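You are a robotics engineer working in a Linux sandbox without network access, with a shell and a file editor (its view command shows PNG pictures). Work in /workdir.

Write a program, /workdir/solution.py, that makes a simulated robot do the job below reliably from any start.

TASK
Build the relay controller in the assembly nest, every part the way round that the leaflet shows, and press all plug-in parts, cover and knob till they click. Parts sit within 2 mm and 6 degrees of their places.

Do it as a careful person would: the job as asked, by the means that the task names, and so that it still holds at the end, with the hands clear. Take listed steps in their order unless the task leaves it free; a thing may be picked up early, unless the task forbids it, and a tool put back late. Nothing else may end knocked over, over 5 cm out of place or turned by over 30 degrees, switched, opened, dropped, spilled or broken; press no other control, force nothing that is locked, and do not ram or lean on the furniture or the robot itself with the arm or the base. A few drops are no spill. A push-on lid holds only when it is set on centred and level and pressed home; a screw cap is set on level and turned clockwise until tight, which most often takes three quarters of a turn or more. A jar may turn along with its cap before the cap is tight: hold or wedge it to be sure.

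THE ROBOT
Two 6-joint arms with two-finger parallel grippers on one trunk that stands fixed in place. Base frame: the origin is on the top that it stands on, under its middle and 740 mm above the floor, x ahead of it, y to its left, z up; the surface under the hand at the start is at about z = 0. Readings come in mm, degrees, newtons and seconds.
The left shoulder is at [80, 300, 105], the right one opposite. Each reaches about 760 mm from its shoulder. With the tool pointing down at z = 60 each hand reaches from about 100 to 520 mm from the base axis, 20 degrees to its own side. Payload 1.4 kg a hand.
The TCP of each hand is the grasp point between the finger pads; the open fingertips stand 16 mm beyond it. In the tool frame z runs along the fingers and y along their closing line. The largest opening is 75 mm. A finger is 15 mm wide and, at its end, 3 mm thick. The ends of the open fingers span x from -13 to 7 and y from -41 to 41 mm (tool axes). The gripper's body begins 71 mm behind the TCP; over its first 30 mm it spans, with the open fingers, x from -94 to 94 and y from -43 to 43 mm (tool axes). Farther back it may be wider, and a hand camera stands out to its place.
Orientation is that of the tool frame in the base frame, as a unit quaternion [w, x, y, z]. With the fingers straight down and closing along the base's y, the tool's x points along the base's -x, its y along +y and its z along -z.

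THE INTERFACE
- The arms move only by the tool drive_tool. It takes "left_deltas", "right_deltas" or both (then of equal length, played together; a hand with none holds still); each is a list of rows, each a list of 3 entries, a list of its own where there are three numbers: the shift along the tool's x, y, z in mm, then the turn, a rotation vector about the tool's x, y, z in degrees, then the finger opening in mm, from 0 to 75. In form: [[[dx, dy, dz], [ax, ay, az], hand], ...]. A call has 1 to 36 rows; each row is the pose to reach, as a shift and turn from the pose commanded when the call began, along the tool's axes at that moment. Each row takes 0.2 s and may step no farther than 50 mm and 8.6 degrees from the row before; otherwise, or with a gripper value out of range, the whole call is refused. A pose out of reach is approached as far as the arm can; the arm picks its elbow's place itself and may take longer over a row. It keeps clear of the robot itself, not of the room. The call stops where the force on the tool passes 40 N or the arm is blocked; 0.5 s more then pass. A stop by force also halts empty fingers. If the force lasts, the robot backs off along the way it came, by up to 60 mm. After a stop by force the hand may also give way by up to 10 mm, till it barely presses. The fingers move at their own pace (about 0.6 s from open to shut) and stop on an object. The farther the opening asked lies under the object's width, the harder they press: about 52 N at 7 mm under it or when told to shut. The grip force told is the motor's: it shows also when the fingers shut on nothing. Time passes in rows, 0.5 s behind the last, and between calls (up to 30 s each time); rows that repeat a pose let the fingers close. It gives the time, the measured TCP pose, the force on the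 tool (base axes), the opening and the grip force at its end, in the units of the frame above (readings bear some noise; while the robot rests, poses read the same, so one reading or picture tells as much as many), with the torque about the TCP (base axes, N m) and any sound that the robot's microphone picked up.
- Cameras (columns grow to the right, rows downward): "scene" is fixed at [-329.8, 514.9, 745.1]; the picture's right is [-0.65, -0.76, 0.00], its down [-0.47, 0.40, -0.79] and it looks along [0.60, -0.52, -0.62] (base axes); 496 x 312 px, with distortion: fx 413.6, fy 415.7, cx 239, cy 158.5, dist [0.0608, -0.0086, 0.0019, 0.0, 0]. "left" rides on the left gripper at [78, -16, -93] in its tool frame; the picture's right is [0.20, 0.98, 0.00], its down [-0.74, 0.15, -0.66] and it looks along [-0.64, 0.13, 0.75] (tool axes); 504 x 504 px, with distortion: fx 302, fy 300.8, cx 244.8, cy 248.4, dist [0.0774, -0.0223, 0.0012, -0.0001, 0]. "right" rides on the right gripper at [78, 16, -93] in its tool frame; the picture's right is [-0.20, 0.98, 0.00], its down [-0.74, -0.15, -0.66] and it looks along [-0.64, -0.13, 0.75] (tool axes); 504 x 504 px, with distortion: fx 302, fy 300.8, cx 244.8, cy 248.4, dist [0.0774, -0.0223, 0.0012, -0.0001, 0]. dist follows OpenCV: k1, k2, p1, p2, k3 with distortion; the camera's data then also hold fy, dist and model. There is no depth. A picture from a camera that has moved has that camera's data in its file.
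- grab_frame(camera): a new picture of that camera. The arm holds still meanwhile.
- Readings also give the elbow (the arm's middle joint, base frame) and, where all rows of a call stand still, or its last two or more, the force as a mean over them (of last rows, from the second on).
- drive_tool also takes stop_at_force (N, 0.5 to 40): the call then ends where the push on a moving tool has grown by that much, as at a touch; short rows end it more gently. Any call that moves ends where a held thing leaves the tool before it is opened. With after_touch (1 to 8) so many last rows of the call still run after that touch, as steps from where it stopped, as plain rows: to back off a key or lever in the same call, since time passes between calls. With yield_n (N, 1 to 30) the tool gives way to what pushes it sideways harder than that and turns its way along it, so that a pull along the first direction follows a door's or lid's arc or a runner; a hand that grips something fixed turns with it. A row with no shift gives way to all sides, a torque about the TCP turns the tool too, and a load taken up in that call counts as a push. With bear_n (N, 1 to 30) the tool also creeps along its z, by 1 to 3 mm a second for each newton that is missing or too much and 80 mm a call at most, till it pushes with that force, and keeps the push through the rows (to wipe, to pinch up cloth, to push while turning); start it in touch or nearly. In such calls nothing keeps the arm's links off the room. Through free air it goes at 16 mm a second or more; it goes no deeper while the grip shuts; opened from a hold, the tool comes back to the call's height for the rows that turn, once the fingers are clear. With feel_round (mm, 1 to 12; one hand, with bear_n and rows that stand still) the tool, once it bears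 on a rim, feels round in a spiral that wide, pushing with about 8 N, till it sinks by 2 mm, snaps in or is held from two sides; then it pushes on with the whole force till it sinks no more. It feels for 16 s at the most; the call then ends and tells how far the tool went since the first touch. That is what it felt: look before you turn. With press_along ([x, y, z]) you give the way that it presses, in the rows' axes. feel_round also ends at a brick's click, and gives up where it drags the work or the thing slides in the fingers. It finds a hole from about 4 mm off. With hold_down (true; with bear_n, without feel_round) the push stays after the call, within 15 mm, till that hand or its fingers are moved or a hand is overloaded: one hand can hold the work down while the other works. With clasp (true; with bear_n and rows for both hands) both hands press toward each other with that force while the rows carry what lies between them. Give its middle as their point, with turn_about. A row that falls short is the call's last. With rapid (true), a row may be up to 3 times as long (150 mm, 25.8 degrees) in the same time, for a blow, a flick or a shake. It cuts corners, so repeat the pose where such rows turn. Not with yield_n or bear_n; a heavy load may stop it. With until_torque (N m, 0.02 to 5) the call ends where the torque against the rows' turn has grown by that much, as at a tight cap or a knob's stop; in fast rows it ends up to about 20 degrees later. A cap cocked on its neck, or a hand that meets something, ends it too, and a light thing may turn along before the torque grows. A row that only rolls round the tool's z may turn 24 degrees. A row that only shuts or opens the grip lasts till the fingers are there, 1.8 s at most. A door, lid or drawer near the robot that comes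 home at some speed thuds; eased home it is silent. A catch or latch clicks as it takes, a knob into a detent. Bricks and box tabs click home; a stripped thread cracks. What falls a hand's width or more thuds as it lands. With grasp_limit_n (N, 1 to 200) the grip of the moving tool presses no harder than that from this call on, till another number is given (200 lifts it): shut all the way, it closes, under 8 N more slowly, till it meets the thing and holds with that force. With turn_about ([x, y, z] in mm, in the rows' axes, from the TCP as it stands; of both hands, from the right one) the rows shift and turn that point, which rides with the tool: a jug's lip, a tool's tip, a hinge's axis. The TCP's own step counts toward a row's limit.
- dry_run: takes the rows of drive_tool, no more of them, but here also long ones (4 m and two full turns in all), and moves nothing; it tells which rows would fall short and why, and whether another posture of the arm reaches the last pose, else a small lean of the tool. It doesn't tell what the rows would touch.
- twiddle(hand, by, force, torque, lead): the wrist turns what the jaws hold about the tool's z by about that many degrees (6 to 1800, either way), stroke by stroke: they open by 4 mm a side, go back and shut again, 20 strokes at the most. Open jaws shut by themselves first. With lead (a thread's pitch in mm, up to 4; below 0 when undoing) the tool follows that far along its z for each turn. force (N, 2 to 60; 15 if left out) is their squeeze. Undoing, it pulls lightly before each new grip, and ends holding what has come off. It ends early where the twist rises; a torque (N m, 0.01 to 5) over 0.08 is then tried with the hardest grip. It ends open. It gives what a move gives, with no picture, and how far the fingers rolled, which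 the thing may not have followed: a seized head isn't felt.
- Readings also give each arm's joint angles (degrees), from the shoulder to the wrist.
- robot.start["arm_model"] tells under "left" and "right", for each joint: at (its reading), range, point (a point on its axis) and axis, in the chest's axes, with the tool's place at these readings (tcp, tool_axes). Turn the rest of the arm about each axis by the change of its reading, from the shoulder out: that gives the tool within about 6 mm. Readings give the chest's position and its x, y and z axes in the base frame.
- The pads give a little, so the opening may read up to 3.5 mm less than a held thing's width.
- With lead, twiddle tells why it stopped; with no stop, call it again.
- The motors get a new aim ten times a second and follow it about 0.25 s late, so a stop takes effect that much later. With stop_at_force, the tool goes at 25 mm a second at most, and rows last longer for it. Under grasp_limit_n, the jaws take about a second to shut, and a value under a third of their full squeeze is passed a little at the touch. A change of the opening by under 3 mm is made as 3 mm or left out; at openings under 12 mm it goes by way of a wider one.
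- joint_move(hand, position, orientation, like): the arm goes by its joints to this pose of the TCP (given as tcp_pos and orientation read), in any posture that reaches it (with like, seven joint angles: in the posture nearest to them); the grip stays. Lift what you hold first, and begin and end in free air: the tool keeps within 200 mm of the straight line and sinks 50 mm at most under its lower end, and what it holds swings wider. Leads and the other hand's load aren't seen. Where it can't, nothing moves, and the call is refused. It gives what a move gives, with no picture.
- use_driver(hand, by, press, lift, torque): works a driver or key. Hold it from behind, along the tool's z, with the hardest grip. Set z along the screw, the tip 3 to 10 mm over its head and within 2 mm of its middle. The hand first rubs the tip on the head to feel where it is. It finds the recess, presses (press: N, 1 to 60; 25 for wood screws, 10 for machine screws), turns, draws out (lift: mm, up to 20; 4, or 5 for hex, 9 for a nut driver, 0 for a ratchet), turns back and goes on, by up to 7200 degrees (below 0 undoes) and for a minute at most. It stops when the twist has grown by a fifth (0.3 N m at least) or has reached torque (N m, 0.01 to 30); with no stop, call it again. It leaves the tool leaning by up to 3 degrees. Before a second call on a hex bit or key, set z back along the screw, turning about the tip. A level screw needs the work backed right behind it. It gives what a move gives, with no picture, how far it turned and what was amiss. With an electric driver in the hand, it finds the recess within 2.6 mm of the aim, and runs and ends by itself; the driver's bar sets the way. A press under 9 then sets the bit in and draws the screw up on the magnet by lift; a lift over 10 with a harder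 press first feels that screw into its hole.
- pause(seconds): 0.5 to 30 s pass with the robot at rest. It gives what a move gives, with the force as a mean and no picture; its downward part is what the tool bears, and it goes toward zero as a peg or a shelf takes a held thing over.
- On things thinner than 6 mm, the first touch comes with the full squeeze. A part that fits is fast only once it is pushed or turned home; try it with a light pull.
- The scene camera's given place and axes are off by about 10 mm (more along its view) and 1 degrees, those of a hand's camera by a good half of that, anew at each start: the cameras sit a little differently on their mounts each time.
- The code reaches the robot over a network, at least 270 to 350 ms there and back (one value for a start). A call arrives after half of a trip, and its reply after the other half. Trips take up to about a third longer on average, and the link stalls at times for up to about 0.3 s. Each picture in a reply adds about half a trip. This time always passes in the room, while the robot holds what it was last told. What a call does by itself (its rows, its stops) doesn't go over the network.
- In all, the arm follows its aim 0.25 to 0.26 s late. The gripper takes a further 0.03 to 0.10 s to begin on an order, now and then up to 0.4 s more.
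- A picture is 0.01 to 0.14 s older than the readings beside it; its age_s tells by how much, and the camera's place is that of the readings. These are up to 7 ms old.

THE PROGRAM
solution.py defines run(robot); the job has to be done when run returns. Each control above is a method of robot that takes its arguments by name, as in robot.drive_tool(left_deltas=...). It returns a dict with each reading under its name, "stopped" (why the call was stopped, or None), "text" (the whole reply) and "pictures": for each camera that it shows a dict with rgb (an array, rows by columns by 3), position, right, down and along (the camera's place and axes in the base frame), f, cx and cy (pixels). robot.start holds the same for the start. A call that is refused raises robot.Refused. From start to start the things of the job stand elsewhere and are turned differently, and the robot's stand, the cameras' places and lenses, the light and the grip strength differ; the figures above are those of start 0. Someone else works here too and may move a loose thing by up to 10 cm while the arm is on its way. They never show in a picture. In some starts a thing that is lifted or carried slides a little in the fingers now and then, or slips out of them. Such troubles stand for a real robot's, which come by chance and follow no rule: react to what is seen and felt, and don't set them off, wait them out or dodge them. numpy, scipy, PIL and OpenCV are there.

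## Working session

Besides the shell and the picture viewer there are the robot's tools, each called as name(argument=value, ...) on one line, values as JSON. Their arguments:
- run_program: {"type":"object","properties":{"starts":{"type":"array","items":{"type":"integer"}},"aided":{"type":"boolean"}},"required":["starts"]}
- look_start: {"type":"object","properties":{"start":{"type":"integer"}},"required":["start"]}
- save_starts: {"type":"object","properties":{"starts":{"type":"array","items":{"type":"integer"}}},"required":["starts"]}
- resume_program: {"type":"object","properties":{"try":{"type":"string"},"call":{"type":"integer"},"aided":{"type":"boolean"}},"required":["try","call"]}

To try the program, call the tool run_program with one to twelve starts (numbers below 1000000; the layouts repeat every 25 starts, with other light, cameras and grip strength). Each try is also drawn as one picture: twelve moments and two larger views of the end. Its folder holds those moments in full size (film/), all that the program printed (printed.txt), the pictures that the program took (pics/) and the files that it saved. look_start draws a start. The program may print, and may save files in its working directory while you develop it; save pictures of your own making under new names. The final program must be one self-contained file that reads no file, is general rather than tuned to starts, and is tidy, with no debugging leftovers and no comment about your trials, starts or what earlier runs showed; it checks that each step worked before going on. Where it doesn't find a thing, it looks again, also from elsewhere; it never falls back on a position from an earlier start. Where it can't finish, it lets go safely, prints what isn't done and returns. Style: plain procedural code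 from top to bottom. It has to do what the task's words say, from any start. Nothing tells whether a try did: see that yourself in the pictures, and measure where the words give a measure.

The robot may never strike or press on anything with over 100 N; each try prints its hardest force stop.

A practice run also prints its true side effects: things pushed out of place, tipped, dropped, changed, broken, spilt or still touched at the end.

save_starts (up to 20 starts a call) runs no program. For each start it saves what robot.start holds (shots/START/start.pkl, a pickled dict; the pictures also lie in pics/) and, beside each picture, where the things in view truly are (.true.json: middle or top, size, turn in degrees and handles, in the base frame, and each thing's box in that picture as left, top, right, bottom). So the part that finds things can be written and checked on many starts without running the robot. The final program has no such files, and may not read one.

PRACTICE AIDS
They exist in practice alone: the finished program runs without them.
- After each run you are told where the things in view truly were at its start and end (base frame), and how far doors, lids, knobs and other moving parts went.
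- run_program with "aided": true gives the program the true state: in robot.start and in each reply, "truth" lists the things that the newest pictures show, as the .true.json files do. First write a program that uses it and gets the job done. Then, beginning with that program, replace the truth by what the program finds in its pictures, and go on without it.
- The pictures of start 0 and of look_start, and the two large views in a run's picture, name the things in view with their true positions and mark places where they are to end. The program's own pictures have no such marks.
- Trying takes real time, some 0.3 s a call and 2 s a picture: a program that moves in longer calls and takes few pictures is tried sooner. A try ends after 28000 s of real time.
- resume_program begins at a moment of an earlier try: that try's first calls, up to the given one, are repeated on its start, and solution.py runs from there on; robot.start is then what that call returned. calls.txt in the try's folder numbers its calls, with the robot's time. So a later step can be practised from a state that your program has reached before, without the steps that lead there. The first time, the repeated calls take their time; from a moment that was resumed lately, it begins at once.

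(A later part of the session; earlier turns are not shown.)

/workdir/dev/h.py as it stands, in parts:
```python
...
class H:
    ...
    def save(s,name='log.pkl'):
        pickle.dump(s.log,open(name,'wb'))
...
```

run_program(starts=[800,801,802,803,804,805,806,807,808,809,810,811])

```text
start 800: the program ran to its end; ended at 1015 s after 569 calls; force stops 0; side effects: none; picture: runs/033_start800/film.png
truly, at the start (base frame, mm): dark grey housing base middle [164.0, 83.0, 7.0], turned 46.0 degrees; blue main board middle [350.0, 210.0, 13.0], turned -90.0 degrees; yellow plug-in relay middle [393.0, 7.0, 7.0], turned -144.0 degrees; teal plug-in relay middle [355.0, -190.0, 13.0], turned 0.0 degrees; yellow plug-in relay middle [411.0, -112.0, 7.0], turned 19.0 degrees; red fuse carrier middle [311.0, -173.0, 23.0], turned 170.0 degrees; green terminal plug middle [175.0, -241.0, 7.0], turned -100.0 degrees; orange terminal plug middle [461.0, -321.0, 7.0], turned 106.0 degrees; small display board middle [401.0, -479.0, 18.0], turned -52.0 degrees; pale grey housing cover middle [560.0, 268.0, 20.0], turned 42.0 degrees; black knob middle [128.0, -157.0, 8.0], turned 67.0 degrees; foam kit tray middle [300.0, -340.0, 7.0], turned -90.0 degrees; controller leaflet middle [616.0, -87.0, 133.0], turned -89.0 degrees; finished goods bin middle [635.0, -570.0, 30.0], turned -90.0 degrees
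truly, at the end (base frame, mm): dark grey housing base middle [305.0, -65.0, 15.0], turned -90.0 degrees; blue main board middle [305.0, -70.0, 27.0], turned -90.0 degrees; green terminal plug middle [305.0, 18.0, 38.0], turned -91.0 degrees; orange terminal plug middle [304.0, -158.0, 38.0], turned -90.0 degrees; pale grey housing cover middle [305.0, -70.0, 37.0], turned -90.0 degrees; black knob middle [292.0, -118.0, 64.0], turned 150.0 degrees; foam kit tray middle [300.0, -340.0, 7.0], turned -90.0 degrees
The relay controller is built.

start 801: the program ran to its end; ended at 1115 s after 613 calls; force stops 0; side effects: none; picture: runs/033_start801/film.png
truly, at the start (base frame, mm): dark grey housing base middle [185.0, 88.0, 7.0], turned 103.0 degrees; blue main board middle [415.0, 311.0, 13.0], turned -67.0 degrees; yellow plug-in relay middle [436.0, 4.0, 7.0], turned 46.0 degrees; teal plug-in relay middle [407.0, -114.0, 7.0], turned 126.0 degrees; yellow plug-in relay middle [173.0, -144.0, 7.0], turned 173.0 degrees; red fuse carrier middle [317.0, -268.0, 5.0], turned -72.0 degrees; green terminal plug middle [242.0, -269.0, 7.0], turned 77.0 degrees; orange terminal plug middle [491.0, -123.0, 7.0], turned 33.0 degrees; small display board middle [469.0, -204.0, 18.0], turned -98.0 degrees; pale grey housing cover middle [207.0, 366.0, 20.0], turned -95.0 degrees; black knob middle [400.0, 55.0, 8.0], turned -98.0 degrees; foam kit tray middle [300.0, -140.0, 7.0], turned -90.0 degrees; controller leaflet middle [618.0, 150.0, 133.0], turned -89.0 degrees; finished goods bin middle [635.0, -370.0, 30.0], turned -90.0 degrees
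truly, at the end (base frame, mm): dark grey housing base middle [305.0, 134.0, 15.0], turned -90.0 degrees; blue main board middle [305.0, 130.0, 27.0], turned -90.0 degrees; green terminal plug middle [305.0, 218.0, 38.0], turned -90.0 degrees; pale grey housing cover middle [305.0, 130.0, 37.0], turned -90.0 degrees; black knob middle [293.0, 82.0, 64.0], turned 176.0 degrees; foam kit tray middle [300.0, -140.0, 7.0], turned -90.0 degrees
The relay controller is built.

start 802: the program ran to its end; ended at 1135 s after 632 calls; force stops 0; side effects: none; picture: runs/033_start802/film.png
truly, at the start (base frame, mm): dark grey housing base middle [335.0, 432.0, 7.0], turned -48.0 degrees; blue main board middle [533.0, 203.0, 13.0], turned -131.0 degrees; yellow plug-in relay middle [289.0, -78.0, 7.0], turned 79.0 degrees; teal plug-in relay middle [382.0, 147.0, 15.0], turned 154.0 degrees; yellow plug-in relay middle [327.0, 182.0, 13.0], turned 135.0 degrees; red fuse carrier middle [94.0, -117.0, 5.0], turned 123.0 degrees; green terminal plug middle [355.0, -36.0, 7.0], turned 73.0 degrees; orange terminal plug middle [229.0, -256.0, 7.0], turned -93.0 degrees; small display board middle [344.0, -206.0, 18.0], turned -69.0 degrees; pale grey housing cover middle [775.0, 286.0, 20.0], turned 28.0 degrees; black knob middle [300.0, -170.0, 8.0], turned -177.0 degrees; finished goods bin middle [258.0, -428.0, 30.0], turned -135.0 degrees; foam kit tray middle [184.0, -28.0, 7.0], turned -135.0 degrees; controller leaflet middle [589.0, -45.0, 133.0], turned -135.0 degrees
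truly, at the end (base frame, mm): dark grey housing base middle [381.0, 163.0, 15.0], turned -135.0 degrees; blue main board middle [378.0, 159.0, 27.0], turned -135.0 degrees; green terminal plug middle [440.0, 221.0, 38.0], turned -135.0 degrees; orange terminal plug middle [316.0, 97.0, 38.0], turned -135.0 degrees; pale grey housing cover middle [378.0, 159.0, 37.0], turned -135.0 degrees; black knob middle [335.0, 134.0, 64.0], turned -68.0 degrees; finished goods bin middle [258.0, -428.0, 30.0], turned -135.0 degrees; foam kit tray middle [184.0, -28.0, 7.0], turned -135.0 degrees
The relay controller is built.

start 803: the program ran to its end; ended at 1352 s after 680 calls; force stops 0; side effects: none; picture: runs/033_start803/film.png
truly, at the start (base frame, mm): dark grey housing base middle [332.0, 391.0, 7.0], turned 33.0 degrees; blue main board middle [620.0, 334.0, 13.0], turned -134.0 degrees; yellow plug-in relay middle [432.0, 141.0, 13.0], turned -45.0 degrees; teal plug-in relay middle [112.0, 195.0, 7.0], turned -114.0 degrees; yellow plug-in relay middle [422.0, 32.0, 7.0], turned -22.0 degrees; red fuse carrier middle [384.0, 193.0, 13.0], turned 10.0 degrees; green terminal plug middle [481.0, 171.0, 7.0], turned 68.0 degrees; orange terminal plug middle [179.0, 222.0, 7.0], turned 126.0 degrees; small display board middle [238.0, -136.0, 18.0], turned 35.0 degrees; pale grey housing cover middle [772.0, 282.0, 20.0], turned -105.0 degrees; black knob middle [231.0, -240.0, 8.0], turned -138.0 degrees; finished goods bin middle [258.0, -428.0, 30.0], turned -135.0 degrees; foam kit tray middle [184.0, -28.0, 7.0], turned -135.0 degrees; controller leaflet middle [556.0, -34.0, 133.0], turned -134.0 degrees
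truly, at the end (base frame, mm): dark grey housing base middle [381.0, 163.0, 15.0], turned -135.0 degrees; blue main board middle [378.0, 159.0, 27.0], turned -135.0 degrees; green terminal plug middle [440.0, 222.0, 38.0], turned -135.0 degrees; orange terminal plug middle [315.0, 97.0, 38.0], turned -134.0 degrees; pale grey housing cover middle [378.0, 159.0, 37.0], turned -135.0 degrees; black knob middle [335.0, 134.0, 64.0], turned -68.0 degrees; finished goods bin middle [258.0, -428.0, 30.0], turned -135.0 degrees; foam kit tray middle [184.0, -28.0, 7.0], turned -135.0 degrees
Attempt 1 at the base failed: the left arm was stopped on its way: stopped in row 13 (left hand): the held thing left the tool; the commanded pose is now the measured one
Attempt 2 at the base failed: the base slipped out of the fingers
Attempt 3 at the base failed: the left arm was stopped on its way: stopped in row 16 (left hand): the held thing left the tool; the commanded pose is now the measured one
Attempt 4 at the base failed: the base slipped out of the fingers
Attempt 1 at the cover failed: the cover slipped out of the fingers
The relay controller is built.

start 804: the program ran to its end; ended at 1210 s after 685 calls; force stops 0; side effects: none; picture: runs/033_start804/film.png
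truly, at the start (base frame, mm): dark grey housing base middle [262.0, 307.0, 7.0], turned -151.0 degrees; blue main board middle [650.0, 398.0, 13.0], turned 31.0 degrees; yellow plug-in relay middle [478.0, 70.0, 7.0], turned -149.0 degrees; teal plug-in relay middle [154.0, 111.0, 7.0], turned 127.0 degrees; yellow plug-in relay middle [346.0, -22.0, 7.0], turned 66.0 degrees; red fuse carrier middle [141.0, -205.0, 5.0], turned 51.0 degrees; green terminal plug middle [258.0, 72.0, 7.0], turned -46.0 degrees; orange terminal plug middle [212.0, 138.0, 7.0], turned 153.0 degrees; small display board middle [255.0, -130.0, 18.0], turned 49.0 degrees; pale grey housing cover middle [614.0, 201.0, 20.0], turned -137.0 degrees; black knob middle [396.0, 67.0, 8.0], turned 161.0 degrees; finished goods bin middle [258.0, -428.0, 30.0], turned -135.0 degrees; foam kit tray middle [184.0, -28.0, 7.0], turned -135.0 degrees; controller leaflet middle [582.0, -45.0, 133.0], turned -135.0 degrees
truly, at the end (base frame, mm): dark grey housing base middle [381.0, 162.0, 15.0], turned -135.0 degrees; green terminal plug middle [440.0, 221.0, 38.0], turned -135.0 degrees; orange terminal plug middle [315.0, 96.0, 38.0], turned -135.0 degrees; pale grey housing cover middle [378.0, 159.0, 37.0], turned -135.0 degrees; black knob middle [335.0, 133.0, 64.0], turned -113.0 degrees; finished goods bin middle [258.0, -428.0, 30.0], turned -135.0 degrees; foam kit tray middle [184.0, -28.0, 7.0], turned -135.0 degrees
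The relay controller is built.

start 805: the program ran to its end; ended at 1085 s after 581 calls; force stops 0; side effects: none; picture: runs/033_start805/film.png
truly, at the start (base frame, mm): dark grey housing base middle [176.0, 234.0, 7.0], turned -97.0 degrees; blue main board middle [312.0, 523.0, 13.0], turned 93.0 degrees; yellow plug-in relay middle [416.0, -163.0, 7.0], turned -137.0 degrees; teal plug-in relay middle [248.0, 115.0, 11.0], turned 180.0 degrees; yellow plug-in relay middle [539.0, -121.0, 7.0], turned -6.0 degrees; red fuse carrier middle [306.0, 277.0, 13.0], turned 27.0 degrees; green terminal plug middle [397.0, 278.0, 7.0], turned 92.0 degrees; orange terminal plug middle [423.0, 42.0, 7.0], turned -3.0 degrees; small display board middle [171.0, 54.0, 18.0], turned 82.0 degrees; pale grey housing cover middle [518.0, 521.0, 20.0], turned -25.0 degrees; black knob middle [118.0, 51.0, 8.0], turned 75.0 degrees; controller leaflet middle [614.0, 168.0, 133.0], turned -92.0 degrees; finished goods bin middle [635.0, -270.0, 30.0], turned -90.0 degrees; foam kit tray middle [300.0, -40.0, 7.0], turned -90.0 degrees
truly, at the end (base frame, mm): dark grey housing base middle [305.0, 234.0, 15.0], turned -90.0 degrees; blue main board middle [305.0, 229.0, 27.0], turned -90.0 degrees; green terminal plug middle [304.0, 317.0, 38.0], turned -91.0 degrees; orange terminal plug middle [305.0, 141.0, 38.0], turned -90.0 degrees; pale grey housing cover middle [305.0, 230.0, 37.0], turned -90.0 degrees; black knob middle [293.0, 181.0, 64.0], turned -47.0 degrees; foam kit tray middle [300.0, -40.0, 7.0], turned -90.0 degrees
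The relay controller is built.

start 806: the program ran to its end; ended at 1065 s after 582 calls; force stops 0; side effects: none; picture: runs/033_start806/film.png
truly, at the start (base frame, mm): dark grey housing base middle [169.0, 72.0, 7.0], turned 62.0 degrees; blue main board middle [399.0, 302.0, 13.0], turned -175.0 degrees; yellow plug-in relay middle [541.0, -394.0, 7.0], turned 125.0 degrees; teal plug-in relay middle [479.0, -275.0, 7.0], turned -79.0 degrees; yellow plug-in relay middle [441.0, -105.0, 7.0], turned 23.0 degrees; red fuse carrier middle [396.0, -291.0, 5.0], turned 93.0 degrees; green terminal plug middle [117.0, -143.0, 7.0], turned 73.0 degrees; orange terminal plug middle [284.0, -529.0, 7.0], turned 99.0 degrees; small display board middle [412.0, -449.0, 18.0], turned 40.0 degrees; pale grey housing cover middle [386.0, 130.0, 20.0], turned 6.0 degrees; black knob middle [364.0, -197.0, 8.0], turned 63.0 degrees; foam kit tray middle [300.0, -340.0, 7.0], turned -90.0 degrees; controller leaflet middle [622.0, -68.0, 133.0], turned -90.0 degrees; finished goods bin middle [635.0, -570.0, 30.0], turned -90.0 degrees
truly, at the end (base frame, mm): dark grey housing base middle [305.0, -65.0, 15.0], turned -90.0 degrees; blue main board middle [306.0, -70.0, 27.0], turned -90.0 degrees; green terminal plug middle [306.0, 18.0, 38.0], turned -90.0 degrees; orange terminal plug middle [306.0, -158.0, 38.0], turned -89.0 degrees; pale grey housing cover middle [305.0, -70.0, 37.0], turned -90.0 degrees; black knob middle [294.0, -118.0, 64.0], turned 6.0 degrees; foam kit tray middle [300.0, -340.0, 7.0], turned -90.0 degrees
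The relay controller is built.

start 807: the program ran to its end; ended at 1105 s after 560 calls; force stops 0; side effects: none; picture: runs/033_start807/film.png
truly, at the start (base frame, mm): dark grey housing base middle [445.0, 426.0, 7.0], turned -121.0 degrees; blue main board middle [584.0, 308.0, 13.0], turned -132.0 degrees; yellow plug-in relay middle [340.0, 7.0, 7.0], turned -104.0 degrees; teal plug-in relay middle [186.0, -179.0, 7.0], turned -98.0 degrees; yellow plug-in relay middle [500.0, 150.0, 7.0], turned -17.0 degrees; green terminal plug middle [310.0, 274.0, 7.0], turned 148.0 degrees; small display board middle [236.0, 195.0, 18.0], turned -55.0 degrees; pale grey housing cover middle [768.0, 303.0, 20.0], turned 7.0 degrees; black knob middle [249.0, -171.0, 8.0], turned -50.0 degrees; finished goods bin middle [258.0, -428.0, 30.0], turned -135.0 degrees; foam kit tray middle [184.0, -28.0, 7.0], turned -135.0 degrees; controller leaflet middle [567.0, -41.0, 133.0], turned -136.0 degrees
truly, at the end (base frame, mm): dark grey housing base middle [381.0, 163.0, 15.0], turned -135.0 degrees; blue main board middle [378.0, 159.0, 27.0], turned -135.0 degrees; green terminal plug middle [440.0, 222.0, 38.0], turned -135.0 degrees; pale grey housing cover middle [378.0, 159.0, 37.0], turned -135.0 degrees; black knob middle [336.0, 134.0, 64.0], turned 33.0 degrees; finished goods bin middle [258.0, -428.0, 30.0], turned -135.0 degrees; foam kit tray middle [184.0, -28.0, 7.0], turned -135.0 degrees
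The relay controller is built.

start 808: the program ran to its end; ended at 1273 s after 744 calls; force stops 0; side effects: none; picture: runs/033_start808/film.png
truly, at the start (base frame, mm): dark grey housing base middle [485.0, 452.0, 7.0], turned -81.0 degrees; blue main board middle [590.0, 286.0, 13.0], turned -134.0 degrees; yellow plug-in relay middle [391.0, 162.0, 15.0], turned 168.0 degrees; teal plug-in relay middle [349.0, 206.0, 12.0], turned 135.0 degrees; red fuse carrier middle [52.0, -92.0, 5.0], turned 126.0 degrees; green terminal plug middle [234.0, -153.0, 7.0], turned -73.0 degrees; orange terminal plug middle [201.0, 132.0, 7.0], turned -135.0 degrees; small display board middle [379.0, 14.0, 18.0], turned -153.0 degrees; pale grey housing cover middle [799.0, 255.0, 20.0], turned 148.0 degrees; black knob middle [272.0, 157.0, 8.0], turned 45.0 degrees; finished goods bin middle [258.0, -428.0, 30.0], turned -135.0 degrees; foam kit tray middle [184.0, -28.0, 7.0], turned -135.0 degrees; controller leaflet middle [563.0, -60.0, 133.0], turned -136.0 degrees
truly, at the end (base frame, mm): dark grey housing base middle [381.0, 163.0, 15.0], turned -135.0 degrees; green terminal plug middle [440.0, 221.0, 38.0], turned -135.0 degrees; pale grey housing cover middle [378.0, 160.0, 37.0], turned -135.0 degrees; finished goods bin middle [258.0, -428.0, 30.0], turned -135.0 degrees; foam kit tray middle [184.0, -28.0, 7.0], turned -135.0 degrees
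Attempt 1 at the base failed: the base doesn't go in
The relay controller is built.

start 809: the program ran to its end; ended at 1578 s after 788 calls; force stops 0; side effects: none; picture: runs/033_start809/film.png
truly, at the start (base frame, mm): dark grey housing base middle [233.0, 141.0, 7.0], turned -125.0 degrees; blue main board middle [242.0, -224.0, 13.0], turned -171.0 degrees; yellow plug-in relay middle [421.0, -190.0, 15.0], turned -59.0 degrees; teal plug-in relay middle [761.0, -308.0, 7.0], turned 55.0 degrees; yellow plug-in relay middle [473.0, -471.0, 7.0], turned 21.0 degrees; red fuse carrier middle [448.0, -345.0, 5.0], turned -44.0 degrees; green terminal plug middle [359.0, -320.0, 7.0], turned -81.0 degrees; orange terminal plug middle [534.0, -196.0, 7.0], turned 34.0 degrees; small display board middle [781.0, -450.0, 18.0], turned -87.0 degrees; pale grey housing cover middle [335.0, -16.0, 20.0], turned -180.0 degrees; black knob middle [744.0, -120.0, 8.0], turned -59.0 degrees; foam kit tray middle [594.0, -382.0, 7.0], turned -45.0 degrees; controller leaflet middle [574.0, 59.0, 133.0], turned -42.0 degrees; rework bin middle [60.0, 626.0, 30.0], turned -45.0 degrees
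truly, at the end (base frame, mm): dark grey housing base middle [403.0, -184.0, 15.0], turned -45.0 degrees; blue main board middle [406.0, -188.0, 27.0], turned -45.0 degrees; green terminal plug middle [344.0, -125.0, 38.0], turned -45.0 degrees; orange terminal plug middle [468.0, -250.0, 38.0], turned -46.0 degrees; pale grey housing cover middle [406.0, -187.0, 37.0], turned -45.0 degrees; black knob middle [431.0, -230.0, 64.0], turned 177.0 degrees; rework bin middle [60.0, 626.0, 30.0], turned -45.0 degrees; foam kit tray middle [594.0, -382.0, 7.0], turned -45.0 degrees
The relay controller is built.

start 810: the program ran to its end; ended at 1159 s after 598 calls; force stops 0; side effects: none; picture: runs/033_start810/film.png
truly, at the start (base frame, mm): dark grey housing base middle [317.0, 247.0, 7.0], turned 64.0 degrees; blue main board middle [454.0, 461.0, 13.0], turned -15.0 degrees; yellow plug-in relay middle [410.0, 188.0, 15.0], turned 158.0 degrees; teal plug-in relay middle [394.0, 99.0, 12.0], turned -46.0 degrees; yellow plug-in relay middle [424.0, 15.0, 7.0], turned -9.0 degrees; red fuse carrier middle [199.0, 130.0, 5.0], turned 58.0 degrees; green terminal plug middle [482.0, 124.0, 7.0], turned 105.0 degrees; orange terminal plug middle [242.0, -248.0, 7.0], turned 72.0 degrees; small display board middle [381.0, -48.0, 18.0], turned 34.0 degrees; pale grey housing cover middle [622.0, 215.0, 20.0], turned -124.0 degrees; black knob middle [311.0, -157.0, 8.0], turned 44.0 degrees; finished goods bin middle [258.0, -428.0, 30.0], turned -135.0 degrees; foam kit tray middle [184.0, -28.0, 7.0], turned -135.0 degrees; controller leaflet middle [612.0, -36.0, 133.0], turned -134.0 degrees
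truly, at the end (base frame, mm): dark grey housing base middle [381.0, 163.0, 15.0], turned -135.0 degrees; green terminal plug middle [440.0, 222.0, 38.0], turned -134.0 degrees; orange terminal plug middle [316.0, 97.0, 38.0], turned -134.0 degrees; pale grey housing cover middle [378.0, 160.0, 37.0], turned -135.0 degrees; black knob middle [336.0, 134.0, 64.0], turned -36.0 degrees; finished goods bin middle [258.0, -428.0, 30.0], turned -135.0 degrees; foam kit tray middle [184.0, -28.0, 7.0], turned -135.0 degrees
The relay controller is built.

start 811: the program ran to its end; ended at 929 s after 519 calls; force stops 0; side effects: none; picture: runs/033_start811/film.png
truly, at the start (base frame, mm): dark grey housing base middle [166.0, 37.0, 7.0], turned -114.0 degrees; blue main board middle [288.0, 227.0, 13.0], turned -85.0 degrees; yellow plug-in relay middle [532.0, -452.0, 7.0], turned 25.0 degrees; teal plug-in relay middle [432.0, -484.0, 7.0], turned -96.0 degrees; yellow plug-in relay middle [398.0, -368.0, 7.0], turned -12.0 degrees; red fuse carrier middle [201.0, -197.0, 5.0], turned 126.0 degrees; green terminal plug middle [220.0, -122.0, 7.0], turned -43.0 degrees; orange terminal plug middle [98.0, -115.0, 7.0], turned -68.0 degrees; small display board middle [423.0, -269.0, 18.0], turned -145.0 degrees; pale grey housing cover middle [456.0, 218.0, 20.0], turned -92.0 degrees; black knob middle [417.0, -45.0, 8.0], turned -46.0 degrees; foam kit tray middle [300.0, -340.0, 7.0], turned -90.0 degrees; controller leaflet middle [609.0, -29.0, 133.0], turned -91.0 degrees; finished goods bin middle [635.0, -570.0, 30.0], turned -90.0 degrees
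truly, at the end (base frame, mm): dark grey housing base middle [305.0, -66.0, 15.0], turned -90.0 degrees; blue main board middle [305.0, -70.0, 27.0], turned -90.0 degrees; green terminal plug middle [304.0, 18.0, 38.0], turned -90.0 degrees; orange terminal plug middle [305.0, -158.0, 38.0], turned -90.0 degrees; pale grey housing cover middle [305.0, -70.0, 37.0], turned -90.0 degrees; black knob middle [293.0, -118.0, 64.0], turned 175.0 degrees; foam kit tray middle [300.0, -340.0, 7.0], turned -90.0 degrees
The relay controller is built.
```

```bash
cd /workdir && cmp solution.py solution_final_v1.py && ls runs/033_start808 runs/033_start808/film && ls runs/033_start808/pics | tail -8 && ls runs/033_start808/pics | wc -l
```

```text
runs/033_start808:
calls.txt
film
film.png
pics
printed.txt
solution.py

runs/033_start808/film:
00_0s.png
01_54s.png
02_91s.png
03_141s.png
04_202s.png
05_278s.png
06_431s.png
07_609s.png
08_795s.png
09_933s.png
10_1098s.png
11_1273s.png
788_right.json
788_right.png
791_left.json
791_left.png
792_right.json
792_right.png
799_right.json
799_right.png
522
```

View /workdir/runs/033_start808/film.png

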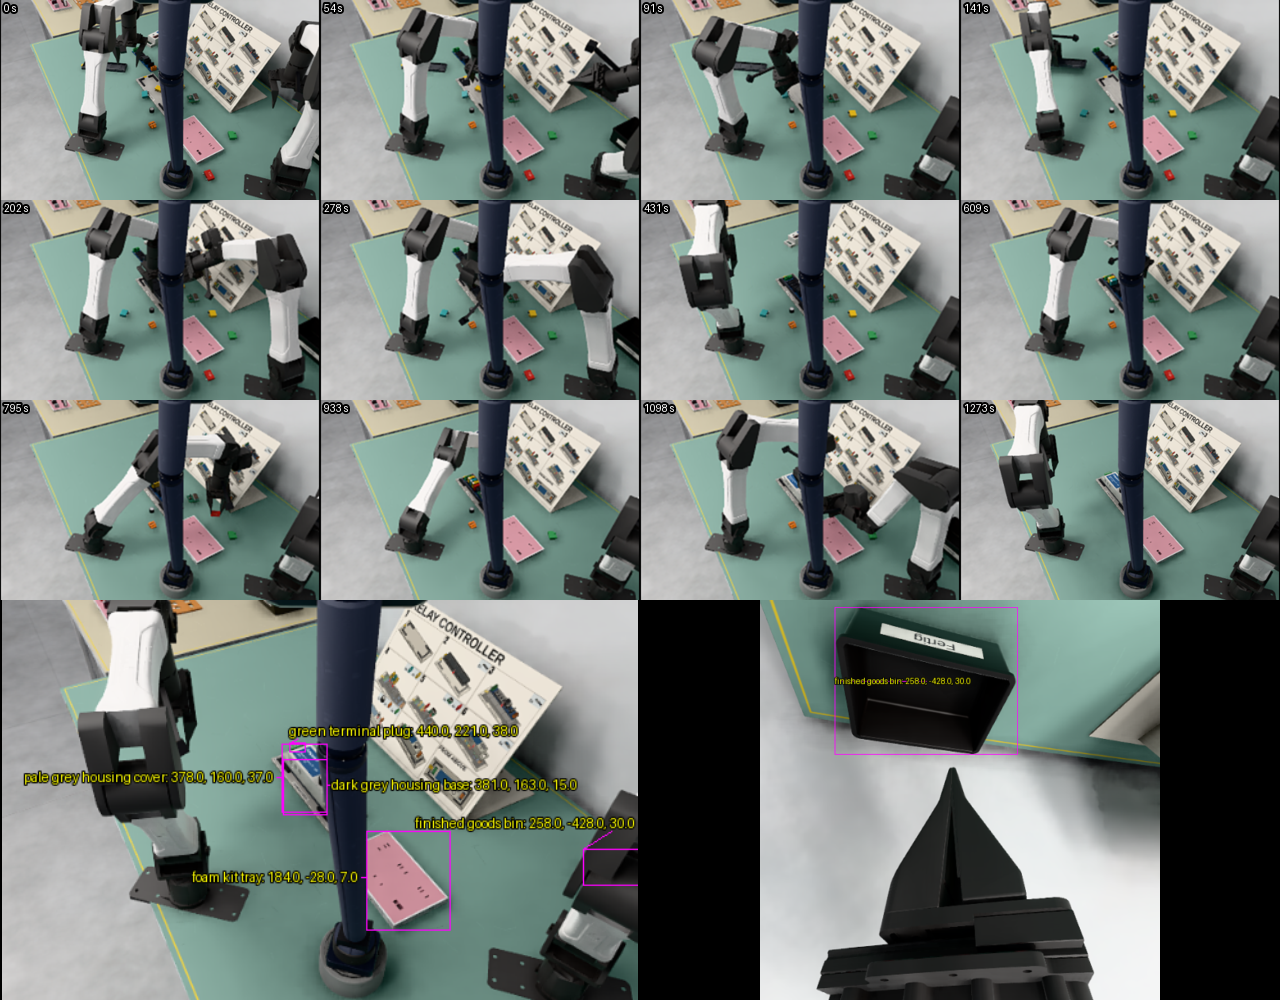

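```bash
cd /workdir && cat > dev/endviews.py <<'EOF'
import sys, glob, json, os
import numpy as np
from PIL import Image, ImageDraw
run = sys.argv[1]; starts = [int(s) for s in sys.argv[3:]]; n = int(sys.argv[2])
tiles = []
for s in starts:
    d = f'runs/{run}_start{s}/pics'
    fs = sorted([f for f in glob.glob(d + '/*.png') if 'scene' not in f], key=lambda f: int(os.path.basename(f).split('_')[0]))[-n:]
    row = []
    for f in fs:
        im = Image.open(f).convert('RGB').resize((380, 380))
        ImageDraw.Draw(im).text((4, 4), f'{s} {os.path.basename(f)}', fill=(255, 0, 0))
        row.append(np.array(im))
    tiles.append(np.hstack(row))
Image.fromarray(np.vstack(tiles)).save('v/a.png')
EOF
python dev/endviews.py 033 4 801 807 808; tail -25 runs/033_start808/calls.txt | cut -c1-220
```

```text
720 1229.6 s drive_tool
721 1230.8 s drive_tool
722 1232.2 s drive_tool
723 1232.5 s grab_frame
724 1237.6 s drive_tool
725 1242.2 s drive_tool
726 1247.5 s drive_tool
727 1247.8 s grab_frame
728 1248.2 s grab_frame
729 1249.7 s drive_tool
730 1250.0 s grab_frame
731 1250.5 s grab_frame
732 1252.0 s drive_tool
733 1253.8 s drive_tool
734 1254.1 s grab_frame
735 1254.6 s grab_frame
736 1258.7 s drive_tool
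737 1259.7 s joint_move
738 1261.2 s drive_tool
739 1262.4 s drive_tool
740 1265.2 s drive_tool
741 1267.4 s drive_tool
742 1267.7 s grab_frame
743 1269.0 s drive_tool
744 1273.3 s drive_tool
```

View /workdir/v/a.png

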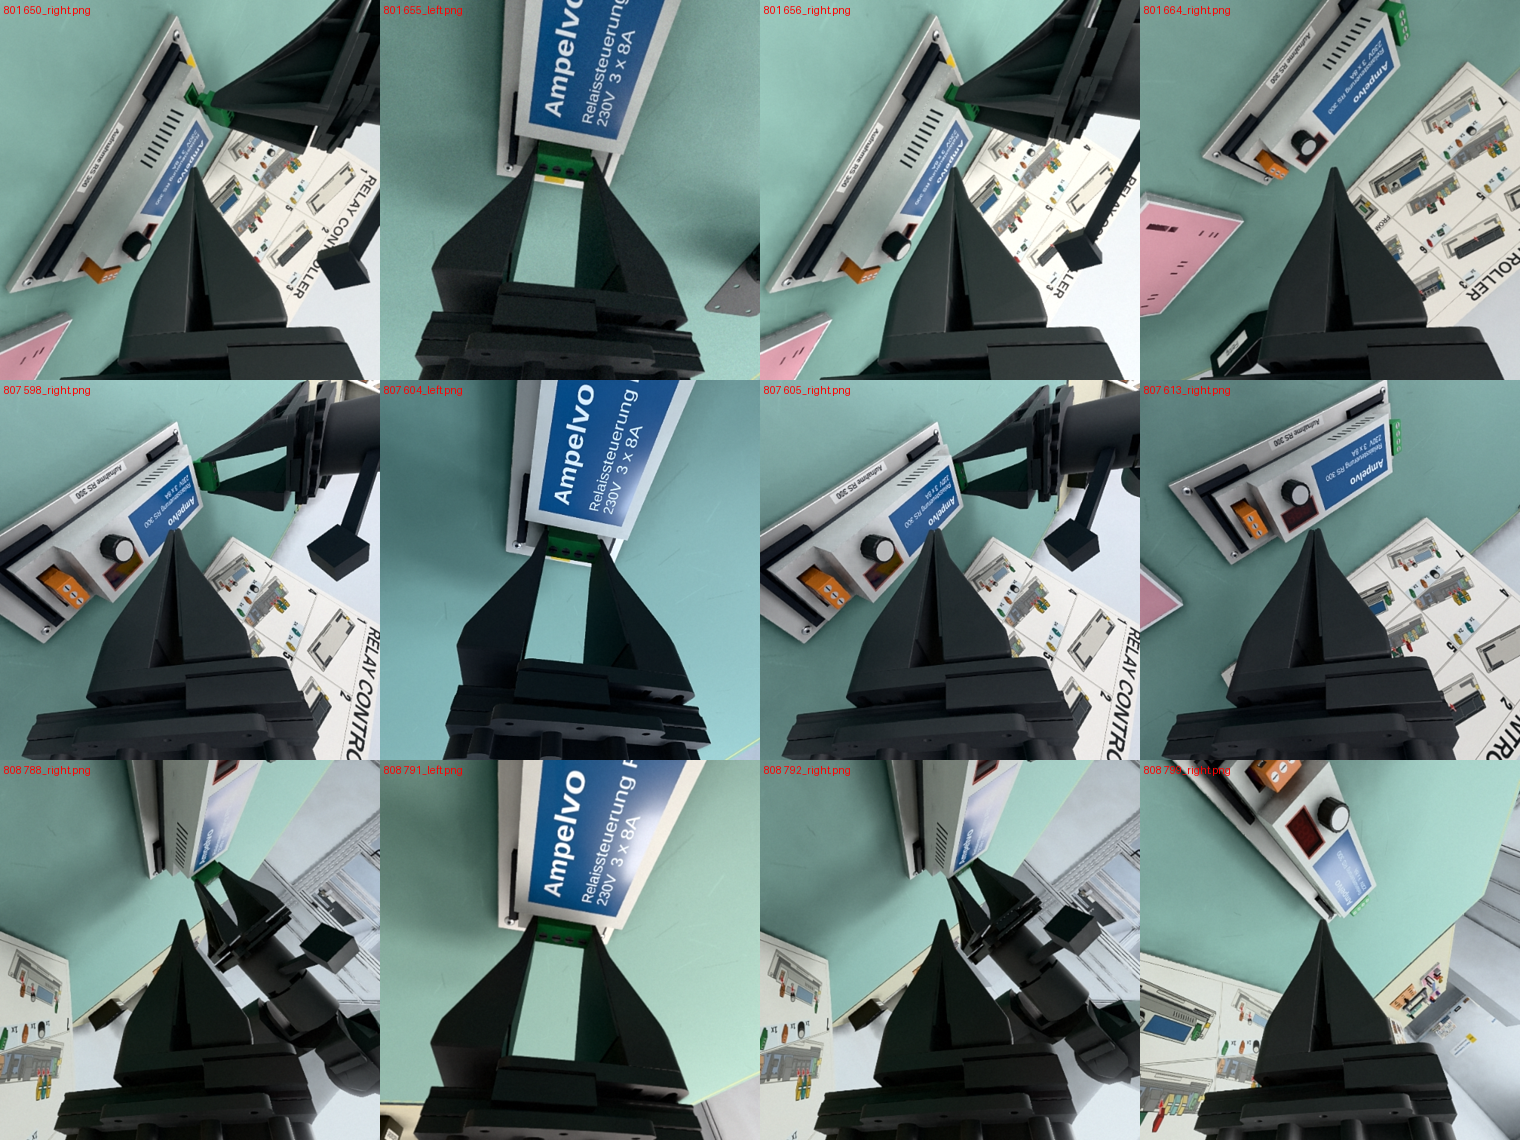

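```bash
cd /workdir; echo; sed -n 1,60p solution.py; ls src; tail -120 solution.py
```

```text
"""Builds the relay controller in the assembly nest.

Lengths are in mm and angles in radians unless degrees are named. A pose is a 4 x 4 matrix.
The world frame is the robot's base frame, levelled so that the mat lies at z = 0.
"""
import itertools

import cv2
import numpy as np
from scipy.linalg import block_diag
from scipy.spatial import ConvexHull
from scipy.spatial.transform import Rotation


# ---------------------------------------------------------------- poses

def pose(rotation=None, place=(0, 0, 0)):
    T = np.eye(4)
    if rotation is not None:
        T[:3, :3] = rotation
    T[:3, 3] = place
    return T


def shift(x=0, y=0, z=0):
    return pose(None, (x, y, z))


def twist(step):
    """The pose of a shift (first three numbers) and a rotation vector (last three)."""
    return pose(Rotation.from_rotvec(step[3:]).as_matrix(), step[:3])


def untwist(T):
    return np.concatenate([T[:3, 3], Rotation.from_matrix(T[:3, :3]).as_rotvec()])


def hinge(axis, angle, place=(0, 0, 0)):
    """A turn about coordinate axis 0, 1 or 2."""
    T = pose(None, place)
    i, j = (axis + 1) % 3, (axis + 2) % 3
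    T[i, i] = T[j, j] = np.cos(angle)
    T[j, i] = np.sin(angle)
    T[i, j] = -T[j, i]
    return T


def pitched(degrees):
    return hinge(1, np.radians(degrees))


def yawed(degrees):
    return hinge(2, np.radians(degrees))


def inverse(T):
    return pose(T[:3, :3].T, -T[:3, :3].T @ T[:3, 3])


def adjoint(T):
10_geometry.py
20_arms.py
30_shapes.py
35_bulk.py
40_vision.py
50_calibration.py
60_motion.py
70_finding.py
80_planning.py
85_handling.py
90_job.py
        for height in heights[-1 if peck else 0:]:
            watch(hand, name)
            settle(hand, tool_at(*aim, height), moved(thing["grip"], underside), 0.9 if height == heights[-1] else 2.5)
        glide(hand, tool_at(*aim, -1.5), 3)
        off = watch(hand, name)
        missed.append(off[:, :2].mean(0))
        drift += ((missed[-1] - aim).clip(-3, 3) - drift) / (peck + 2.5)
        for step, forces in enumerate([[8]] if name in LAID_IN else [[22], [28, 32]]):
            if not NOW["clicks"] and (off[:, 2].max() < entered or step == 0 and np.abs(missed[-1]).max() < 3):
                push(hand, moved(thing["grip"], np.zeros(3)), forces)
                off = off if NOW["clicks"] else watch(hand, name)
        if NOW["clicks"] or np.abs(off[:, :2]).max() < 3 and off[:, 2].max() < (3 if name in LAID_IN else entered - 1):
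            let_go(hand, seat_of(name))["built"] = True
            return
        glide(hand, raised(tool_pose(hand), heights[-1] + 1 - off[:, 2].max()), 4)
    glide(hand, raised(tool_pose(hand), heights[0] - heights[-1]))
    raise Trouble(f"the {name} doesn't go in")


def press_home(name):
    """Presses on a part in its seat with the shut fingertips."""
    thing = NOW["things"][name]
    touch = plan_touch(thing, top_of(thing), (0, 0, 0), (0, 12, 24))
    if touch is None:
        raise Trouble(f"the {name} can't be pressed")
    hand, T = touch
    reach(hand, raised(T, 20), 0)
    register(name, [snap(hand)])
    settle(hand, raised(T, 8), FINGERTIPS, 1.5)
    glide(hand, T, 4)
    push(hand, FINGERTIPS[0], [22, 28, 32])
    glide(hand, raised(T, 20))


def build_in(name):
    """Gets a part into its seat; tells whether it is now built in for good. One that won't click is taken out next time."""
    if not is_built(name):
        if name == "base":
            clear_nest()
        hand = fetch(name)
        NOW["clicks"] = 0
        insert(hand, name)
    if name in LAID_IN:
        return True
    for _ in range(2):
        if not NOW["clicks"]:
            press_home(name)
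    NOW["things"][name]["built"] = NOW["clicks"] > 0
    return NOW["clicks"] > 0


def free_hands():
    """Lays aside what is still held."""
    for hand in list(NOW["held"]):
        set_jaws(hand, 0)
        put_aside(held_by(hand))


def park():
    """Takes both hands clear of the work."""
    for hand in SIDE:
        if not go_to_one([(hand, q) for q in PARKINGS]):
            glide(hand, raised(tool_pose(hand), 30))
            raise NoWay(f"there is no clear way for the {hand} arm")


def assemble(name):
    """Builds one part in, again and again if need be, and less and less in the same way; tells whether it worked."""
    for attempt in range(ATTEMPTS):
        try:
            NOW["doubt"] = min(12 * attempt, 40)
            calibrate()
            free_hands()
            if attempt % 3 == 2:
                park()
            if build_in(name):
                return True
        except (Trouble, NOW["robot"].Refused) as trouble:
            print(f"Attempt {attempt + 1} at the {name} failed: {trouble}")
    return False


def sits_in_nest():
    """Looks whether the finished controller still sits down between the nest's stops."""
    nest, cover = NOW["things"]["nest"], NOW["things"]["cover"]
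    try:
        picture = look_at(middle_of(cover), 250, lambda toward: 300 * abs(toward[2] - 0.75))
        return picture is not None and apart(sight_again(nest, picture) @ SEATS["cover"][0], sight_again(cover, picture))[0] < 5
    except (Trouble, NOW["robot"].Refused):
        return False


def withdraw():
    """Lets go of what is still held, if need be right where it is, and parks the arms."""
    for attempt in range(6):
        try:
            for hand, thing in list(NOW["held"].items()) if attempt > 2 else []:
                T = sunk(thing, tool_pose(hand) @ thing["grip"])
                if attempt == 3:
                    glide(hand, T @ inverse(thing["grip"]))
                let_go(hand, T)
            free_hands()
            return park()
        except (Trouble, NOW["robot"].Refused) as trouble:
            print(f"Withdrawing: {trouble}")


def run(robot):
    begin(robot)
    left = list(PARTS)
    if survey():
        while left and assemble(left[0]):
            left.pop(0)
    if left:
        print("Not built in: " + ", ".join(left))
    elif sits_in_nest():
        print("The relay controller is built.")
    else:
        print("All parts are built in, but the controller isn't seen to sit down in the nest.")
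    withdraw()
```

```bash
cd /workdir && cat > dev/boardviews.py <<'EOF'
"""For each try: the last hand picture in which the filled board shows well, cropped, beside the last picture of the try."""
import sys, glob, os
import numpy as np, cv2
from PIL import Image, ImageDraw
run = sys.argv[1]; starts = [int(s) for s in sys.argv[2:]]
def blobs(m, least):
    n, _, st, c = cv2.connectedComponentsWithStats(cv2.morphologyEx(m.astype(np.uint8), cv2.MORPH_OPEN, np.ones((3, 3))))
    return [(st[i, 4], c[i]) for i in range(1, n) if st[i, 4] >= least]
tiles = []
for s in starts:
    fs = sorted([f for f in glob.glob(f'runs/{run}_start{s}/pics/*.png') if 'scene' not in f], key=lambda f: int(os.path.basename(f).split('_')[0]))
    cands = []
    for f in fs:
        im = np.array(Image.open(f).convert('RGB'))
        h, sa, v = np.moveaxis(cv2.cvtColor(im, cv2.COLOR_RGB2HSV).astype(int), 2, 0)
        ye = blobs((h > 17) & (h < 34) & (sa > 150) & (v > 50), 200)
        re = blobs(((h < 5) | (h > 172)) & (sa > 150) & (v > 50), 120)
        for a, c in re:
            near = [(b, d) for b, d in ye if np.linalg.norm(c - d) < 170]
            if near:
                cands.append((f, c, a + sum(b for b, _ in near)))
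                break
    late = cands[-6:]
    f, c, _ = max(late, key=lambda t: t[2])
    im = Image.open(f).convert('RGB')
    x, y = np.clip(c - 170, 0, 504 - 340).astype(int)
    im = im.crop((x, y, x + 340, y + 340)).resize((380, 380))
    ImageDraw.Draw(im).text((4, 4), f'{s} {os.path.basename(f)}', fill=(255, 0, 0))
    tiles.append(np.array(im))
while len(tiles) % 4: tiles.append(np.zeros_like(tiles[0]))
Image.fromarray(np.vstack([np.hstack(tiles[i:i + 4]) for i in range(0, len(tiles), 4)])).save('v/a.png')
EOF
python dev/boardviews.py 033 $(seq 800 811)
```

```text
(no output)
```

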